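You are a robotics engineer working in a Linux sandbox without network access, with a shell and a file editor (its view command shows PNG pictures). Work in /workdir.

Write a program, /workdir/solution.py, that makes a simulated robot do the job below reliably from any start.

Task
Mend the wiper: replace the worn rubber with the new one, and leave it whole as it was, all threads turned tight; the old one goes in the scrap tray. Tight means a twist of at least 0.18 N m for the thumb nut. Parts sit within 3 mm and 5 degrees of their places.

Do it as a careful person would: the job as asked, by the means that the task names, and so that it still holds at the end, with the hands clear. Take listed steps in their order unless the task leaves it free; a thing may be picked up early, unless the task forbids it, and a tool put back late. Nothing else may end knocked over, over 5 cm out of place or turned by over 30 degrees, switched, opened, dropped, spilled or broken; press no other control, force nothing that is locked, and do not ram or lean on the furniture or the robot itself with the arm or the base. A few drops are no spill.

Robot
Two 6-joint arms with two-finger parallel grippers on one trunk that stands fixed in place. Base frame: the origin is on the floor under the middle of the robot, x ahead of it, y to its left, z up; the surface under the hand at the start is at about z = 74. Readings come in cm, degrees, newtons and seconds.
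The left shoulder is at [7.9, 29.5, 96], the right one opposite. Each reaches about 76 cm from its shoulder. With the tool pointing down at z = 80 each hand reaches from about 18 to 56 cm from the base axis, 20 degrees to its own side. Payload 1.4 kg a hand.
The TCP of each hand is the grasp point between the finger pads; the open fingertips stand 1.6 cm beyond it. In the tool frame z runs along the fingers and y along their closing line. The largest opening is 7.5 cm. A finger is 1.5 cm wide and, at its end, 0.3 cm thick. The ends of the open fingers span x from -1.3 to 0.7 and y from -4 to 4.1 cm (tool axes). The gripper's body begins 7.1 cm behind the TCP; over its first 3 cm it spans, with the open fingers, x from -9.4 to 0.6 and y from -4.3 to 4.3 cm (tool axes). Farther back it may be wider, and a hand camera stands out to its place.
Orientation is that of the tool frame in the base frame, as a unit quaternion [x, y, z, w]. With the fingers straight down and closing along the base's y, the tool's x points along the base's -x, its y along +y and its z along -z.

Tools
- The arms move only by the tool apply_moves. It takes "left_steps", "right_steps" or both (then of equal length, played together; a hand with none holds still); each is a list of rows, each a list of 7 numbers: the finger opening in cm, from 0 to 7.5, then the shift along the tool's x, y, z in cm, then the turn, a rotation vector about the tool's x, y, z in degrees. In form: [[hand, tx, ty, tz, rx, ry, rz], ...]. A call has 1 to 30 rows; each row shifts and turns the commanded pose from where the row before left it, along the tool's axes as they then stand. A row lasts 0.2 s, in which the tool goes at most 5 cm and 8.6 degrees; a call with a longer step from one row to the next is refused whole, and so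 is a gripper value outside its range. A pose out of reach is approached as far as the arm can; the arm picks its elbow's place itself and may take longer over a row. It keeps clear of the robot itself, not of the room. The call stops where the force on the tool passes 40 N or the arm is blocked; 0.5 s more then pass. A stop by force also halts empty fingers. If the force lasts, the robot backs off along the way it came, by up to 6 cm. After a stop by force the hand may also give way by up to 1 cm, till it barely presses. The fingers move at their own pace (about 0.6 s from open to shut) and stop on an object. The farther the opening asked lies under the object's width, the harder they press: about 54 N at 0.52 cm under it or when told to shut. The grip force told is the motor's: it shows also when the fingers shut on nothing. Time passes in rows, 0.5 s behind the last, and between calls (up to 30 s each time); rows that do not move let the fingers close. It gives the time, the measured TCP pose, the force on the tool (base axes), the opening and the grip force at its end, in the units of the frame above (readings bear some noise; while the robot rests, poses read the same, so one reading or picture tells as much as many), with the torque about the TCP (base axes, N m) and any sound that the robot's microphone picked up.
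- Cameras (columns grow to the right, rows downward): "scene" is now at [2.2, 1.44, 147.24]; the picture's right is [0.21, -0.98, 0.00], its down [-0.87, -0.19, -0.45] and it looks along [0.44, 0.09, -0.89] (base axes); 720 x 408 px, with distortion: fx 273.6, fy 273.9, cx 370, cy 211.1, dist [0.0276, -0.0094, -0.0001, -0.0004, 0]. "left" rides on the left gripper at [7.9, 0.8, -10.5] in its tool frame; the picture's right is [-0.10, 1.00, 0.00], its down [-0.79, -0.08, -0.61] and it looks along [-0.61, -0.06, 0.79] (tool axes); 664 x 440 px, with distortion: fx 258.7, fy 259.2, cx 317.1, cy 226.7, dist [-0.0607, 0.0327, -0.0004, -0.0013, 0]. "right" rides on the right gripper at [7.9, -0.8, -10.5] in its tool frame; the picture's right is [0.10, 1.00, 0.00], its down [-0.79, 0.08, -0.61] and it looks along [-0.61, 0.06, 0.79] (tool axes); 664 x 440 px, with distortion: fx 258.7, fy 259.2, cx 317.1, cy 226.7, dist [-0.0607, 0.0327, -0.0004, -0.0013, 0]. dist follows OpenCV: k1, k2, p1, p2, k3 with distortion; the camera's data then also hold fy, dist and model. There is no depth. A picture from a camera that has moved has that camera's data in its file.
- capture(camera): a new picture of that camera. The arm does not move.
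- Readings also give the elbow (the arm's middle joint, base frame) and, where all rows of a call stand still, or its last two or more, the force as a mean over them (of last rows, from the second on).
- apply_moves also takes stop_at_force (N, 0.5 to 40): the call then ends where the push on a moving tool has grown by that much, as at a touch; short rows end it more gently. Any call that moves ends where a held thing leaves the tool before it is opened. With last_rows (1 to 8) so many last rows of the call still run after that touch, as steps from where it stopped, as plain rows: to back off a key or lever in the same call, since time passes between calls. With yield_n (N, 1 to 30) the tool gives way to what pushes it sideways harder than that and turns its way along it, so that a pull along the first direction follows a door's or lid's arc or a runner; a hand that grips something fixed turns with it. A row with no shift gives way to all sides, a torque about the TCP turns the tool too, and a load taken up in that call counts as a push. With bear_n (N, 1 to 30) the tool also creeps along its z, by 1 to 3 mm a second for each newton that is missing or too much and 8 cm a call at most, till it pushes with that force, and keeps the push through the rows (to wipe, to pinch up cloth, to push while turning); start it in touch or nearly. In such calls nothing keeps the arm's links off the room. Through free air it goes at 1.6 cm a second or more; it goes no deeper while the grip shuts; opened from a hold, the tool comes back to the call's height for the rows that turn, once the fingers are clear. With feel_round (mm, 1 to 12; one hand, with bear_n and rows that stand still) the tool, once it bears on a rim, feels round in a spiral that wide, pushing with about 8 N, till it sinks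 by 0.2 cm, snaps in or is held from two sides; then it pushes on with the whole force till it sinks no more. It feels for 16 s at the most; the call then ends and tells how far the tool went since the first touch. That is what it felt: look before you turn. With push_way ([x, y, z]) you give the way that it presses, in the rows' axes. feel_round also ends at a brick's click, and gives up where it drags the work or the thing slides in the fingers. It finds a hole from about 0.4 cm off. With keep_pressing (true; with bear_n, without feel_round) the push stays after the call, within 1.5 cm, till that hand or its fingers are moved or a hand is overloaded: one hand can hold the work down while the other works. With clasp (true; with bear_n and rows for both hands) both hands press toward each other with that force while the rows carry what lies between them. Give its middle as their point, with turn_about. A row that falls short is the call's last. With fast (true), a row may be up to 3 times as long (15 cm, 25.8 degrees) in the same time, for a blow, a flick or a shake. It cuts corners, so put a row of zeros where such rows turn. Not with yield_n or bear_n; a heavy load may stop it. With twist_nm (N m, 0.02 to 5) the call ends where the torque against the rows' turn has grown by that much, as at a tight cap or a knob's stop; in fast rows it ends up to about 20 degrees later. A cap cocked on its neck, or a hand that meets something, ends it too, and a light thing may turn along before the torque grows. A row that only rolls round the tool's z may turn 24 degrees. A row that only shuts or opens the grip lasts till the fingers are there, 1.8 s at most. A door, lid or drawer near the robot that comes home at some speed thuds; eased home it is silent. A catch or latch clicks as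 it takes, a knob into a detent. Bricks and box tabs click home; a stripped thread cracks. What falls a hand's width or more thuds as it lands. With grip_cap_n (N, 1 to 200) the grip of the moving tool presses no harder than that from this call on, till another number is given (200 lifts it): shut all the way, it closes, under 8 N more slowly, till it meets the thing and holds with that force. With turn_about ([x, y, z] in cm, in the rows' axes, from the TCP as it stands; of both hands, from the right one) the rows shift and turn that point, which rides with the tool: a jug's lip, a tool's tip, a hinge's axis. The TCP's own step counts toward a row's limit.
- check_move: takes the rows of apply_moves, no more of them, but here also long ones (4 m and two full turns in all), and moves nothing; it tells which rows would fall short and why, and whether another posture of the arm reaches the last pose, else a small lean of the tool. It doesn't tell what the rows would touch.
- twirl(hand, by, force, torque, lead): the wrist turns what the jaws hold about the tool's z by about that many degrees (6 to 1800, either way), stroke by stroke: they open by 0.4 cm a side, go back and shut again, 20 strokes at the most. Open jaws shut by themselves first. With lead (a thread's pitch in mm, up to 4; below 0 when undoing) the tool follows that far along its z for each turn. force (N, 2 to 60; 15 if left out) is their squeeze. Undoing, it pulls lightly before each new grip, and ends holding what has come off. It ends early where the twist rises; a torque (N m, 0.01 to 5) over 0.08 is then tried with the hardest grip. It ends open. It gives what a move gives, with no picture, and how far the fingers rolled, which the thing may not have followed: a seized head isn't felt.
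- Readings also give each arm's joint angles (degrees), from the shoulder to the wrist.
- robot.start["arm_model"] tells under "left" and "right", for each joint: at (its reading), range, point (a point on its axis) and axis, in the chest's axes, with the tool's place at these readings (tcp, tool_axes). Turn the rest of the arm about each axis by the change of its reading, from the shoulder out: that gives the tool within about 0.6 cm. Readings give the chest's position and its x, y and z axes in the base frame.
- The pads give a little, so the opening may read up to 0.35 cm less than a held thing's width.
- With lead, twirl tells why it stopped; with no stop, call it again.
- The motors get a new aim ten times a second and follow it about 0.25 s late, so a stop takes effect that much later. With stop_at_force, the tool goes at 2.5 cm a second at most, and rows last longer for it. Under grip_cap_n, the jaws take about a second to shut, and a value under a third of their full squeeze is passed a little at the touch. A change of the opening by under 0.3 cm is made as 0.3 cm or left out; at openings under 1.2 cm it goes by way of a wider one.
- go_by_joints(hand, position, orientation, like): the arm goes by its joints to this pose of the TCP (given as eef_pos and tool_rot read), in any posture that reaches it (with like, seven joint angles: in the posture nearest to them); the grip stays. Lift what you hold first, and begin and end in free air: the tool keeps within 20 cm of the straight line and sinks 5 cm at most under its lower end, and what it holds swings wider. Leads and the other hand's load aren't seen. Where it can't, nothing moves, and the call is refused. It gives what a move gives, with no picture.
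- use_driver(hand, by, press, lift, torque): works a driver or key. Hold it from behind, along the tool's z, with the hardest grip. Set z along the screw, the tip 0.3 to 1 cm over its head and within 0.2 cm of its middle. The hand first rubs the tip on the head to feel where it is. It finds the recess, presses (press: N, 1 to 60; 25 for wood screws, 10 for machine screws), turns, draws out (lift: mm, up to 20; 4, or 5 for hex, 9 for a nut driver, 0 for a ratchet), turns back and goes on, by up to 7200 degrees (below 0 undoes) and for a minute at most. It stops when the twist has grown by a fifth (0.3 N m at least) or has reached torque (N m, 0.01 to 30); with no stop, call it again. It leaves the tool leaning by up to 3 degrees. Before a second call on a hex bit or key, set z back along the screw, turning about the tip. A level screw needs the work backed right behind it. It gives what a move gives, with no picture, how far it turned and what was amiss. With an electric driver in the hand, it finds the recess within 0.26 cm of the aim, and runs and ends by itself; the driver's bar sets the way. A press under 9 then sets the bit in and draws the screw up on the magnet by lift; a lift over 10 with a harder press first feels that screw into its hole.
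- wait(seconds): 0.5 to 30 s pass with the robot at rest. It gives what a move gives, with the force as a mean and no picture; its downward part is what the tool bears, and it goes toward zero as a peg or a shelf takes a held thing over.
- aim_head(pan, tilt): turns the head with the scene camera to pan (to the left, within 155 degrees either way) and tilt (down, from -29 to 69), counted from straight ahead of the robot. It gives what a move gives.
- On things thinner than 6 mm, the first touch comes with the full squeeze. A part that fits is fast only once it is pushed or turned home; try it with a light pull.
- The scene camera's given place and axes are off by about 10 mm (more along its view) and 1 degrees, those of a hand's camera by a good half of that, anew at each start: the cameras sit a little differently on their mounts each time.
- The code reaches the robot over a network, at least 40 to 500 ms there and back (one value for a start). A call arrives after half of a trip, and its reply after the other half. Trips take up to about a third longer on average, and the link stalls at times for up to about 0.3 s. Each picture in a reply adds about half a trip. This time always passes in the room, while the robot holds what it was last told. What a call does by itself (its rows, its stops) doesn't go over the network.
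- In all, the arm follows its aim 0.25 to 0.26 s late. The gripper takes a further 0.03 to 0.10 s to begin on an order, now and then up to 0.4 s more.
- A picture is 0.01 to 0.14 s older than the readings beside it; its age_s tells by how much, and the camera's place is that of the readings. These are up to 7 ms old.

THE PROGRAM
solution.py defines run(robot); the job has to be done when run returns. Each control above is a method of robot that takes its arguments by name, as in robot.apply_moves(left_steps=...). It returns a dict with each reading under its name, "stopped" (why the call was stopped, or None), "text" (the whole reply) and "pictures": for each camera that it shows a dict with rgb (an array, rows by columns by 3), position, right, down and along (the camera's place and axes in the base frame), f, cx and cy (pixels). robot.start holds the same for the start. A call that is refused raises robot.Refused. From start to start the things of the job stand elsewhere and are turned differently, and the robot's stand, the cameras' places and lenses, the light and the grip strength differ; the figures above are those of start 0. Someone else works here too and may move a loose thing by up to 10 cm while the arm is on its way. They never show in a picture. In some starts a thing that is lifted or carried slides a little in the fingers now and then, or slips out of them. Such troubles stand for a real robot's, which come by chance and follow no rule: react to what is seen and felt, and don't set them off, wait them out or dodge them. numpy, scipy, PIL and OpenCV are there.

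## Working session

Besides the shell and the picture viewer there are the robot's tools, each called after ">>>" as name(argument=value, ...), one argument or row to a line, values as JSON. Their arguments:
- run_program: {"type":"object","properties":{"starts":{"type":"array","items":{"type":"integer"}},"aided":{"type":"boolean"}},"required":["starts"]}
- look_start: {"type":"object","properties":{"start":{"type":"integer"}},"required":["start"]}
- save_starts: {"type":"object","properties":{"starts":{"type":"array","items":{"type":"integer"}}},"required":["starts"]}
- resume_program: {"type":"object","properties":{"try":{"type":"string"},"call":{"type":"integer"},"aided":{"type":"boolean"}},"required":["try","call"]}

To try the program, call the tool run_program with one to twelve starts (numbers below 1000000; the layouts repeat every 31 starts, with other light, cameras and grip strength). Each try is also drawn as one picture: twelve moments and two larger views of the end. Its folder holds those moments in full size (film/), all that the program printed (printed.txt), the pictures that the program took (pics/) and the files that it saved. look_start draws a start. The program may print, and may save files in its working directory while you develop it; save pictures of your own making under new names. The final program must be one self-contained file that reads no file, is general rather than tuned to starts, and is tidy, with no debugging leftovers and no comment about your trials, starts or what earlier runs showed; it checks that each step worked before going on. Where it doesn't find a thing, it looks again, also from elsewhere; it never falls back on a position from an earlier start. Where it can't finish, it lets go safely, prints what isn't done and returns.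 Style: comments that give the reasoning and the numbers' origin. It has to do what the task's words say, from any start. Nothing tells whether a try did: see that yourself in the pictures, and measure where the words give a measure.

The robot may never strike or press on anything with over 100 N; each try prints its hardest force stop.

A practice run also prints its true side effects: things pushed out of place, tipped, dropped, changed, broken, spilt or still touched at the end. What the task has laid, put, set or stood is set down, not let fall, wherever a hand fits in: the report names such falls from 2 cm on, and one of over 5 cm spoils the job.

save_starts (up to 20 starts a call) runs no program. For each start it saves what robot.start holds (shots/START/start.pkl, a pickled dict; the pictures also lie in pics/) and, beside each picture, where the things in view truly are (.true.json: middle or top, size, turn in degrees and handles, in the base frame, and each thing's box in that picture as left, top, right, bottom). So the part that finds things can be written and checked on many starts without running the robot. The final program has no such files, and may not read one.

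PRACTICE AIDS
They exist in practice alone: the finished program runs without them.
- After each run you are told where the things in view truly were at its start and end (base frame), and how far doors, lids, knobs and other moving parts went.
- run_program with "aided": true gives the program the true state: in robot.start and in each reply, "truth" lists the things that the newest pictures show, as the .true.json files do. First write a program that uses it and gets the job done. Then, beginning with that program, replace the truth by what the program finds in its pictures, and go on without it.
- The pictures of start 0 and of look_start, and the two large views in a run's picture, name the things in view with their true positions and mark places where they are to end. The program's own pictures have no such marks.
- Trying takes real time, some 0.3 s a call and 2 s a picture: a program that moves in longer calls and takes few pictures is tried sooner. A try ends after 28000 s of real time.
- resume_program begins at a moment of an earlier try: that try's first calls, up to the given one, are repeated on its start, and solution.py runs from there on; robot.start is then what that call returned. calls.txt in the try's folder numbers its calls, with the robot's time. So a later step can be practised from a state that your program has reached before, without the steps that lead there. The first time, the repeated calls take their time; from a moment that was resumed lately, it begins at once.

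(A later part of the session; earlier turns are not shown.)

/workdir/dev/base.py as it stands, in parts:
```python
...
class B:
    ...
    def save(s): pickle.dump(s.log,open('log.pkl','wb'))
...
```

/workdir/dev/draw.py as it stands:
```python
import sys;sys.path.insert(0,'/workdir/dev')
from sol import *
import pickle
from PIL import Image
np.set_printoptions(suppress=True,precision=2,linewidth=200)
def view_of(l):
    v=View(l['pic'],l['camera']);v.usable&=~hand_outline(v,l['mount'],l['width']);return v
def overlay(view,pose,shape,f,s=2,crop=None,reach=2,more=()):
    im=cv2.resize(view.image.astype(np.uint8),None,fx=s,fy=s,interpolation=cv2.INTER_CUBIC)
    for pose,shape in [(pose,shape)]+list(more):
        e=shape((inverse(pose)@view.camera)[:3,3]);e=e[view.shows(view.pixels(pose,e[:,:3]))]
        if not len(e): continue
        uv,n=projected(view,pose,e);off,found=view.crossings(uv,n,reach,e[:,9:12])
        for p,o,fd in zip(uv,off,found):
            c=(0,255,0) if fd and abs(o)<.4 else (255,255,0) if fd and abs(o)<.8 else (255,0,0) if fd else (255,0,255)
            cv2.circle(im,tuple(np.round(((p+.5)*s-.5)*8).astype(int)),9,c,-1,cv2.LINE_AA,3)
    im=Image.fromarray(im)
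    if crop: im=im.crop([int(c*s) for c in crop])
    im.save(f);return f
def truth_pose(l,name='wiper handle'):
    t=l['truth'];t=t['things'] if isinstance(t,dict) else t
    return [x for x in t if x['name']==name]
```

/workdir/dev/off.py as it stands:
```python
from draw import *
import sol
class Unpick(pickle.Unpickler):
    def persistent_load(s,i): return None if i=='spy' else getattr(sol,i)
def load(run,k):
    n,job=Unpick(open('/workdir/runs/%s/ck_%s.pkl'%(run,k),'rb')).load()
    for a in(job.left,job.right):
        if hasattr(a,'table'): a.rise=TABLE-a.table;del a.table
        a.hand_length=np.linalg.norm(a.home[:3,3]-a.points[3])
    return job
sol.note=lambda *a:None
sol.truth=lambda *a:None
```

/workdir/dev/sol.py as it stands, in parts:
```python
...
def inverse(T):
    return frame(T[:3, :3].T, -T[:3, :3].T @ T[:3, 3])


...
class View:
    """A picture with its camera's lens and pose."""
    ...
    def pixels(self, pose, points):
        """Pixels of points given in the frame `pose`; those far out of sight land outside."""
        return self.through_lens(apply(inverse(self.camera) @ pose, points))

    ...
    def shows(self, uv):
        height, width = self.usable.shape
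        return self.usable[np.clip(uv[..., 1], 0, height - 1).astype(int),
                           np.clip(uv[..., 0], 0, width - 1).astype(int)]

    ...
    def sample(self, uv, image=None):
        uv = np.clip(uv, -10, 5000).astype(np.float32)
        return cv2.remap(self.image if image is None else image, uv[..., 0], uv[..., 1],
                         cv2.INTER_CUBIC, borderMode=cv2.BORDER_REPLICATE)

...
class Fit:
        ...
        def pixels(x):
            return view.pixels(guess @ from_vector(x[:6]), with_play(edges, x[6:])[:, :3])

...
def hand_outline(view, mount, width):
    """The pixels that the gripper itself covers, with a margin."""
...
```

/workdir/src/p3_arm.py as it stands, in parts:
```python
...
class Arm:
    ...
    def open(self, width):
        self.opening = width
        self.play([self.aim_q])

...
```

View /tmp/m.png

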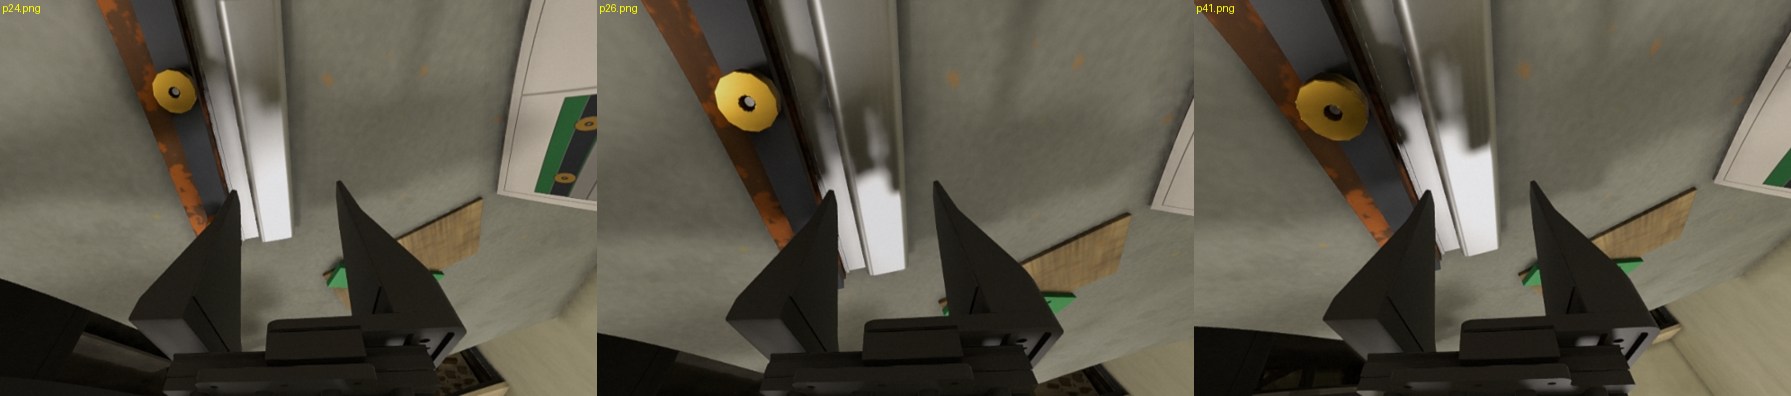

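```bash
cd /workdir/dev; cat > /tmp/x.py <<'E'
import sys; sys.path.insert(0,'/workdir/dev')
from off import *
import glob
from PIL import ImageDraw
c=[]
for r in sorted(glob.glob('/workdir/runs/067_*'))[:8]:
    for l in pickle.load(open(r+'/log.pkl','rb')):
        for s in l.get('sights',[]):
            if s['thing']=='wiper' and s['fit'] and s['fit'][1]>0.85 and not s['hidden']:
                P=s['fit'][0];e=(inverse(P)@l['camera'])[:3,3];v=View(l['pic'],l['camera']);v.usable&=~hand_outline(v,l['mount'],l['width'])
                x=11*np.sign(e[0]);pts=[(x,y,z) for y in(0,4,8) for z in(0,3)]
                if abs(e[0])>13 and v.shows(v.pixels(P,pts)).all():
                    d=e-[x,4,1];c.append((abs(d[0])/np.linalg.norm(d)**2,r,l['n'],v,P,x))
c.sort(key=lambda t:-t[0]);ims=[]
for _,r,n,v,P,x in c[:40:10]:
    y,z=np.meshgrid(np.arange(-4,10,0.02),np.arange(5,-1,-0.02))
    im=Image.fromarray(np.clip(v.sample(v.pixels(P,np.stack([np.full_like(y,x),y,z],-1)))*1.3,0,255).astype(np.uint8));d=ImageDraw.Draw(im)
    for yy in range(-3,10):
        d.text(((yy+4)*50,288),str(yy))
        for zz in range(0,5): d.ellipse(((yy+4)*50-1,(5-zz)*50-1,(yy+4)*50+1,(5-zz)*50+1),fill=(255,0,0))
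    ims.append(im);print(r[-10:],n,(inverse(P)@v.camera)[:3,3])
W=Image.new('RGB',(1400,600))
for i,im in enumerate(ims): W.paste(im,(i%2*700,i//2*300))
W.save('/tmp/m.png')
E
python3 /tmp/x.py
```

```text
_start2040 316 [-18.16  -0.27  10.73]
_start2035 153 [-13.78  -1.14  18.35]
```

View /tmp/m.png

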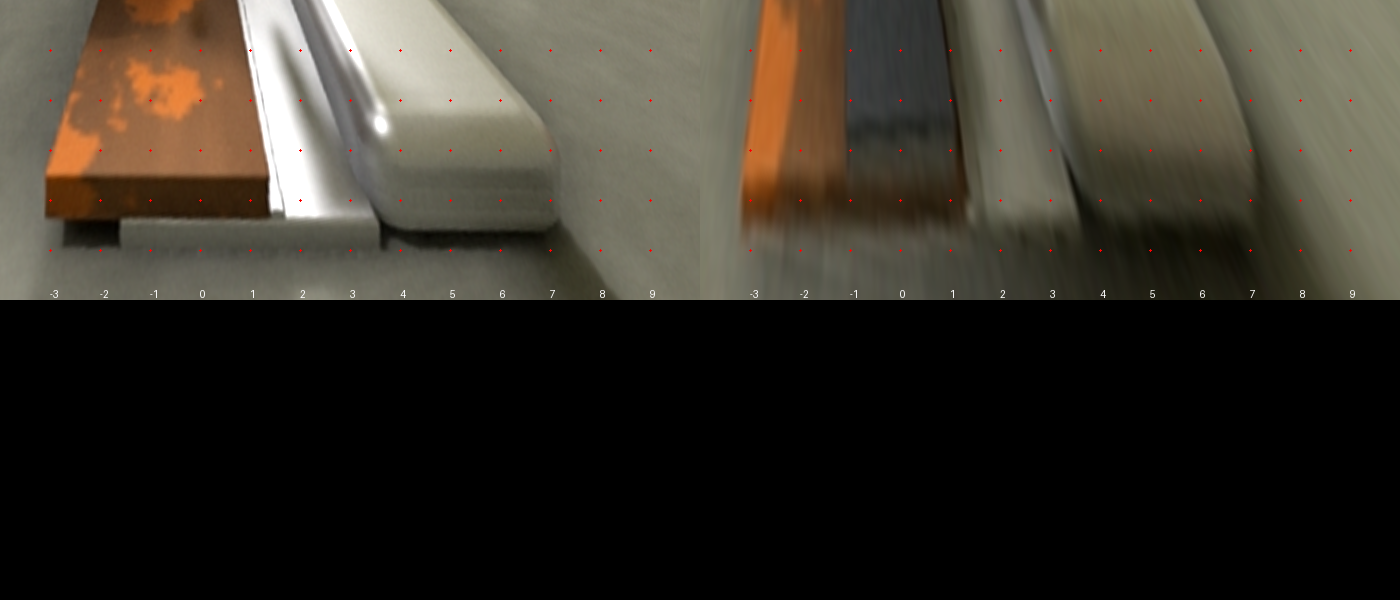

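```bash
cd /workdir; wc -l src/*.py; cat src/p2_things.py
```

```text
  111 src/p0_geometry.py
  247 src/p1_camera.py
  378 src/p2_things.py
  333 src/p3_arm.py
  467 src/p4_job.py
  452 src/p5_job.py
 1988 total


# ---------------------------------------------------------------------------------------------
# The things of the job
# ---------------------------------------------------------------------------------------------

# Sizes in the wiper's frame, measured in the pictures; a box is its two opposite corners.
RUBBER = np.array([[-11, -3.2, 0.6], [11, 1.3, 1.5]])
BAR = np.array([[-11, -1.09, 1.5], [11, 1.09, 2.5]])
PLATE = np.array([[-11, -1.6, 0], [11, 3.7, 0.6]])
GRIP = np.array([[-11, 3.7, 0], [11, 7.6, 3.0]])
WHOLE = np.array([[-11, -3.2, 0], [11, 7.6, 4.0]])
TRAY = np.array([[-13, -5, 0], [13, 5, 2.2]])
BOARD = np.array([[-12.5, -7, 0], [12.5, 7, 0.6]])
NUT = np.array([[-1.25, -1.25, 0], [1.25, 1.25, 1.5]])  # in its own frame
NUT_HEAD, NUT_NECK = (0.53, 1.5), 0.63                  # heights of its head; radius under that
NUT_MIDDLE = np.array([0, 0, np.mean(NUT_HEAD)])
STUDS = (-6, 6)
STUD_TOP, STUD_RADIUS = 3.6, 0.29
RIDGE = 0.85        # top of the handle's ridge, which runs along the rubber's back
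TRAY_FLOOR = 0.4

# Weights of red, green and blue in which each thing stands out from what lies beside it.
ORANGE, GREEN, YELLOW = np.array([1, 0, -1]), np.array([-1, 1, 0]), np.array([0.3, 0.7, -1])
NAVY, DARKER, ANY = np.array([-1, 0, 0.6]), -np.ones(3) / 3, np.zeros(3)


def drum_edges(eye, radius, heights, colour):
    """The outline of a cylinder on the z axis."""
    near, far = (circle((0, 0, z), radius, colour, int(20 * radius) // 2 * 2)
                 for z in sorted(heights, key=lambda z: abs(z - eye[2])))
    facing = ((eye - near[:, :3]) * near[:, 6:9]).sum(1) > 0
    edges = [near[~facing], far[facing]]
    if np.linalg.norm(eye[:2]) > abs(eye[2] - near[0, 2]):
        side = np.r_[-eye[1], eye[0], 0] / np.linalg.norm(eye[:2])
        edges += [segment(*(radius * s + [0, 0, z] for z in heights), s, colour, 0.3) for s in (side, -side)]
    return np.vstack(edges)


def nut_edges(eye, colour, foot=np.zeros(3)):
    """The outline of a nut's head, of as much of its neck as shows, and of its bore."""
    eye = eye - foot
    neck = drum_edges(eye, NUT_NECK, (0, NUT_HEAD[0]), ANY)
    ray = eye - neck[:, :3]
    on_head = neck[:, :2] + ray[:, :2] * (NUT_HEAD[0] - neck[:, 2:3]) / ray[:, 2:]
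    stands_out = np.linalg.norm(on_head, axis=1) > NUT[1, 0] + 0.15
    neck[stands_out, 9:12] = colour
    edges = [drum_edges(eye, NUT[1, 0], NUT_HEAD, colour), neck[stands_out | (eye[2] < NUT_HEAD[0])]]
    if abs(eye[2] - NUT_MIDDLE[2]) > 0.35 * np.linalg.norm(eye[:2]):
        edges.append(circle((0, 0, NUT[int(eye[2] > 0), 2]), 0.3, DARKER, 12))
    return np.vstack(edges) + np.r_[foot, np.zeros(10)]


def stud_edges(eye, u, foot):
    """The outline of a stud from the height `foot` up. Bare steel may be light or dark."""
    toward = eye[:2] - [u, 0]
    side = np.r_[-toward[1], toward[0], 0] / (np.linalg.norm(toward) + 1e-9)
    rim = circle((u, 0, STUD_TOP - 0.05), STUD_RADIUS, ANY, 14)
    return np.vstack([rim[rim[:, 6:8] @ toward < 0]] + [
        segment([u, 0, foot] + STUD_RADIUS * s, [u, 0, STUD_TOP] + STUD_RADIUS * s, s, ANY, 0.25)
        for s in (side, -side)])


def hole_edges(box, radius, colour):
    return np.vstack([circle((u, 0, box[1, 2]), radius, colour, 16) for u in STUDS])


class Thing:
    """Something on the table: its box, its colour, and where it was last seen."""
    lopsided = False        # whether it differs from itself turned half round
    tumbled = False         # whether it lies on another side than its foot

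    def __init__(self, name, box, colour):
        self.name, self.box, self.colour, self.pose = name, box, colour, None
        self.fallen = False     # it may lie aslant, or on top of something

    @property
    def corners(self):
        return list(itertools.product(*self.box.T))

    @property
    def width(self):
        return np.ptp(self.box[:, 1])

    @property
    def middle(self):
        return apply(self.pose, self.box.mean(0))

    @property
    def patches(self):
        return [(self.colour, self.box)]

    @property
    def face(self):
        """Height of the coloured face over the table."""
        return self.box[1, 2] - self.box[0, 2]

    def gripped(self, width):
        """Its shape in jaws that read this width."""
        return self.shape

    def on_table(self, p, yaw):
        return lying((p[0], p[1], TABLE - self.box[0, 2]), yaw)

    def laid(self, pose):
        return self.on_table(pose[:2, 3], yaw_of(pose))

    def yaws(self, around, span, step):
        """The headings that a search has to try."""
        return around + np.arange(-span, span + 1, step)

    def likenesses(self, pose, any_way_up):
        """The poses that look like this one in a map of colours."""
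        return [pose] + [self.reversed(pose)] * self.lopsided

    def seen_at(self, pose, eye):
        """Note a sighting; it may show that a fallen thing lies flat on the table after all."""
        self.pose = pose
        if self.fallen and np.abs(gap(pose, self.laid(pose)) / [1, 1, 0.45, 5, 5, 1]).max() < 1:
            self.fallen, self.pose = False, self.laid(pose)

    def fitting_grasp(self, arm):
        """Square across the middle with the fingertips level with the underside, and turned so
        that the arm can hold it over the wiper at the work place."""
        return down((0, self.box.mean(0)[1], self.box[0, 2] + FINGERTIP), 0 if arm.side > 0 else 180)

    def reversed(self, pose):
        """The pose that fills the same box the other way round."""
        middle = self.box.mean(0)[1]
        return pose @ shift(y=middle) @ turn(z=180) @ shift(y=-middle)


class Rubber(Thing):
    lopsided = True

    def __init__(self, name, colour, contrast):
        super().__init__(name, RUBBER, colour)
        self.contrast = contrast

    def shape(self, eye):
        return np.vstack([self.outline(eye), hole_edges(RUBBER, 0.35, -self.contrast)])

    def gripped(self, width):
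        """Rubber gives in the jaws: it narrows to their reading and the 0.07 cm that the pads give."""
        def shape(eye):
            edges, middle = self.shape(eye), RUBBER.mean(0)[1]
            edges[:, 1] = middle + (edges[:, 1] - middle) * (width + 0.07) / np.ptp(RUBBER[:, 1])
            return edges
        return shape

    def outline(self, eye):
        """The new rubber's sides are as green as its top; the worn one's are nearly black."""
        if self.colour == "green":
            return silhouette(RUBBER, eye, self.contrast)
        return top_edges(RUBBER, self.contrast)


class Bar(Thing):
    def __init__(self):
        super().__init__("clamp bar", BAR, "navy")

    def shape(self, eye):
        # Against the light its top turns pale, so its edges may go either way.
        return np.vstack([silhouette(BAR, eye, ANY), hole_edges(BAR, 0.385, ANY)])

    def yaws(self, around, span, step):
        """It looks the same turned half round, but is to go back the way round that it was."""
        return super().yaws(yaw_of(self.pose), min(span, 90), step)


class Nut(Thing):
    """Its frame stays level even when it tumbles; `axis` then tells where its top points."""

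    def __init__(self):
        super().__init__("thumb nut", NUT, "brass")
        self.axis = np.array([0, 0, 1])

    @property
    def tumbled(self):
        return self.axis[2] < 0.94      # its tilt is seen to 10 degrees; leaning on its head it has 42

    def shape(self, eye):
        return nut_edges(eye, YELLOW)

    def gripped(self, width):
        """Brass mirrors: between the dark fingers it may be lighter or darker than what is behind."""
        return lambda eye: nut_edges(eye, ANY)

    def yaws(self, around, span, step):
        return [around]

    def likenesses(self, pose, any_way_up):
        x, y, z = self.axis
        ways = [np.degrees([np.arctan2(y, x), np.arctan2(np.hypot(x, y), z)]) * self.tumbled]
        if any_way_up:
            ways = [(0, 0), (0, 180), *itertools.product(range(0, 360, 45), (45, 90, 135))]
        return [pose @ lying(NUT_MIDDLE, yaw) @ turn(y=tilt) @ shift(*-NUT_MIDDLE) for yaw, tilt in ways]

    def seen_at(self, pose, eye):
        """Its size tells how far off it is only to a centimetre. Unless it is well over the
        table, it is about where the line of sight meets the height at which it would lie there;
        the flatter that line, the less this tells."""
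        middle, level = apply(pose, NUT_MIDDLE), levelled(self.pose)
        self.axis = pose[:3, 2] @ level[:3, :3]
        self.fallen = self.fallen or self.tumbled
        height, ray = self.lying_height(level), (middle - eye) / np.linalg.norm(middle - eye)
        if self.fallen and middle[2] < height + 0.7:
            middle += ray * (height - middle[2]) * ray[2] / max(ray[2] ** 2, 0.5)
            self.fallen = self.tumbled
        self.pose = frame(level[:3, :3], middle - NUT_MIDDLE)

    def lying_height(self, pose):
        """The height of its head's middle when it is on the table, turned like this pose."""
        up = pose[2, :3] @ self.axis
        rims = [(NUT_NECK, 0), (NUT[1, 0], NUT_HEAD[0]), (NUT[1, 0], NUT_HEAD[1])]
        return TABLE + max(np.sqrt(abs(1 - up ** 2)) * r + up * (NUT_MIDDLE[2] - z) for r, z in rims)

    def righting_pitch(self, held):
        """The tool's pitch at which it is upright, if it is held so."""
        x, _, z = held[:3, :3] @ self.axis
        return np.degrees(np.arctan2(x, -z))

    def fitting_grasp(self, arm):
        return down((0, 0, FINGERTIP), 0)


class Tray(Thing):
    def __init__(self):
        super().__init__("scrap tray", TRAY, "red")

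    def shape(self, eye):
        return silhouette(TRAY, eye, np.array([1, -1, 0]))


class Wiper(Thing):
    """The handle with whatever is on it; `nuts` tells how far over the bar each nut sits."""

    def __init__(self, rubber):
        super().__init__("wiper", WHOLE, None)
        self.rubber, self.bar, self.nuts = rubber, True, {u: 0.0 for u in STUDS}

    @property
    def patches(self):
        if not self.bar:
            return self.rubber.patches if self.rubber else []
        lip = np.array([RUBBER[0], [RUBBER[1, 0], BAR[0, 1], RUBBER[1, 2]]])
        return [(self.rubber.colour, lip), ("navy or brass", BAR)]

    @property
    def face(self):
        return 2.0 if self.bar else RUBBER[1, 2]

    def add(self, strip):
        self.bar, self.rubber = (True, self.rubber) if isinstance(strip, Bar) else (False, strip)

    def remove(self, strip):
        self.bar, self.rubber = False, self.rubber if isinstance(strip, Bar) else None

    def has_in_gap(self, thing):
        x, y, _ = apply(inverse(self.pose), thing.middle)
        return abs(x) < BAR[1, 0] and BAR[1, 1] < y < GRIP[0, 1]

    def yaws(self, around, span, step):
        """Without the bar its colours look the same turned half round."""
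        return super().yaws(around, span if self.bar else min(span, 60), step)

    def shape(self, eye):
        feet = [np.array([u, 0, BAR[1, 2] + lift]) for u, lift in self.nuts.items()]
        if self.rubber is None:
            edges = np.vstack([top_edges(PLATE, ANY)] + [stud_edges(eye, u, PLATE[1, 2]) for u in STUDS])
            return unhidden(edges[edges[:, 1] < PLATE[1, 1] - 0.2], eye, [GRIP])
        slack = self.rubber.colour == "green" or len(self.nuts) < 2     # once opened, the strips have play
        edges = loose(self.rubber.outline(eye), slack)
        if self.bar:
            # Behind the bar, 2 mm of rubber lie in its shade: unless hidden, they make the outline.
            bar = silhouette(BAR, eye, NAVY - GREEN * (self.rubber.colour == "green"))
            back = silhouette(RUBBER, eye, DARKER)
            back = unhidden(back[back[:, 1] > RUBBER[1, 1] - 0.01], eye, [BAR])
            if len(back) > 10:
                bar = bar[bar[:, 1] < BAR[1, 1] - 0.01]
            lip = edges[edges[:, 1] < BAR[0, 1] - 0.2]
            edges = np.vstack([lip, loose(back, slack), loose(bar, 2 * slack)])
        edges = unhidden(edges, eye, [GRIP] + [BAR] * self.bar + [NUT + foot for foot in feet])
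        top = BAR[1, 2] if self.bar else RUBBER[1, 2]
        return np.vstack([edges] + [nut_edges(eye, ANY, foot) for foot in feet]
                         + [stud_edges(eye, u, top) for u in STUDS if u not in self.nuts])


def clearance(box, poses, others):
    """For a box at each of the poses, its distance to the nearest of the other things."""
    (x0, y0, _), (x1, y1, _) = box
    points = [(x, y, 0) for x in np.linspace(x0, x1, 2 + int((x1 - x0) / 2))
              for y in np.linspace(y0, y1, 2 + int((y1 - y0) / 2))]
    points, least = np.array([apply(pose, points) for pose in poses]), np.full(len(poses), np.inf)
    for other in others:
        local = apply(inverse(levelled(other.pose)), points)[..., :2]
        beyond = np.maximum(other.box[0, :2] - local, local - other.box[1, :2])
        distance = np.linalg.norm(np.maximum(beyond, 0), axis=-1) + np.minimum(beyond.max(-1), 0)
        least = np.minimum(least, distance.min(1))
    return least


# --- searching the table from above ---

CELL = 0.25
PLAN_X = np.arange(14, 76, CELL)        # ends before the leaflet, whose drawings have the same colours
PLAN_Y = np.arange(-56, 56, CELL)


def ramp(value, low, high):
    return np.clip((value - low) / (high - low), 0, 1)


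class Plan:
    """A view redrawn from straight above at one height, as maps of how much each cell has of
    each thing's colour. Colours count relative to the table's, which cancels light and tint."""

    def __init__(self, view, height):
        x, y = np.meshgrid(PLAN_X, PLAN_Y, indexing="ij")
        uv = view.pixels(np.eye(4), np.stack([x, y, np.full_like(x, TABLE + height)], -1))
        self.seen = view.shows(uv)
        level = np.log(np.maximum(view.sample(uv, cv2.GaussianBlur(view.image, (0, 0), 0.7)), 0) + 6)
        maps = np.stack([level[..., 0] - level[..., 1], level[..., 2] - level[..., 1], level[..., 1]], -1)
        plain = self.seen & (np.abs(maps[..., :2]).max(-1) < 0.25)
        if plain.sum() > 100:
            plain &= maps[..., 2] > np.percentile(maps[plain, 2], 70) - 0.5
            maps -= np.median(maps[plain], axis=0)
        red, blue, light = np.moveaxis(maps, -1, 0)     # logarithms: red and blue over green, green
        self.light = light
        self.colours = {
            "green": ramp(-red, 0.2, 0.45),
            "red": ramp(red, 0.45, 0.7) * ramp(blue + 0.5 * red, 0.0, 0.2),
            "orange": ramp(red, 0.2, 0.34) * ramp(-blue - 0.4 * red, 0.0, 0.12),
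            "brass": ramp(-blue - 1.3 * np.abs(red), 0.15, 0.4),
            "navy": ramp(-light, 0.2, 0.5) * ramp(blue - red, 0.06, 0.18) * ramp(red, -0.3, -0.2),
        }
        self.colours["navy or brass"] = np.maximum(self.colours["navy"], self.colours["brass"])
        wood = ramp(red, 0.05, 0.11) * ramp(-blue, 0.1, 0.18) * ramp(-red, -0.32, -0.24)
        self.colours["wood or green"] = np.maximum(wood, self.colours["green"])

    def near_edge(self):
        """The x at which the table ends towards the robot: there the whole row turns dark."""
        rows = np.median(self.light[:, np.abs(PLAN_Y) < 30], axis=1)
        steps = np.flatnonzero((rows[4:] - rows[:-4] > 0.2) & (PLAN_X[4:] < 30))
        return PLAN_X[steps.max() + 2] if len(steps) else PLAN_X[0]

    def search(self, patches, yaws, near=None, avoid=()):
        """Best place for a pattern of (colour, box) patches: its score (1 at best), x and y, yaw.

        A patch gains where it covers its colour, and loses where it covers another or where its
        colour goes on beyond it. What is out of sight counts neither way. With `near`, only
        places count that a thing may have been moved to from there.
        """
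        half = int((max(np.abs(box[:, :2]).max() for _, box in patches) * 1.15 + 1.5) / CELL)
        grid = np.stack(np.meshgrid(*[np.arange(-half, half + 1) * CELL] * 2, indexing="ij"), -1)
        allowed = np.ones(self.seen.shape, bool) if near is None else \
            np.hypot(PLAN_X[:, None] - near[0], PLAN_Y - near[1]) < 15
        for place in avoid:
            allowed &= np.hypot(PLAN_X[:, None] - place[0], PLAN_Y - place[1]) > 4.5
        best = (-1.0, (0, 0), 0)
        for yaw in yaws:
            local, score, area = grid @ rotation((0, 0, yaw))[:2, :2], 0, 0
            for colour, box in patches:
                beyond = np.maximum(box[0, :2] - local, local - box[1, :2]).max(-1)
                inside, around = ramp(-beyond, -CELL / 2, CELL / 2), (beyond > 0.3) & (beyond < 1.3)
                has = (self.colours[colour] * self.seen).astype(np.float32)
                score = score + self.correlate(has, 1.4 * inside - 0.5 * around) \
                    - self.correlate(self.seen, 0.4 * inside)
                area += inside.sum()
            i, j = np.unravel_index(np.where(allowed, score, -np.inf).argmax(), score.shape)
            if score[i, j] / area > best[0]:
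                best = (score[i, j] / area, (PLAN_X[i], PLAN_Y[j]), yaw)
        return best

    @staticmethod
    def correlate(image, kernel):
        return cv2.filter2D(image.astype(np.float32), -1, kernel.astype(np.float32),
                            borderType=cv2.BORDER_CONSTANT)
```

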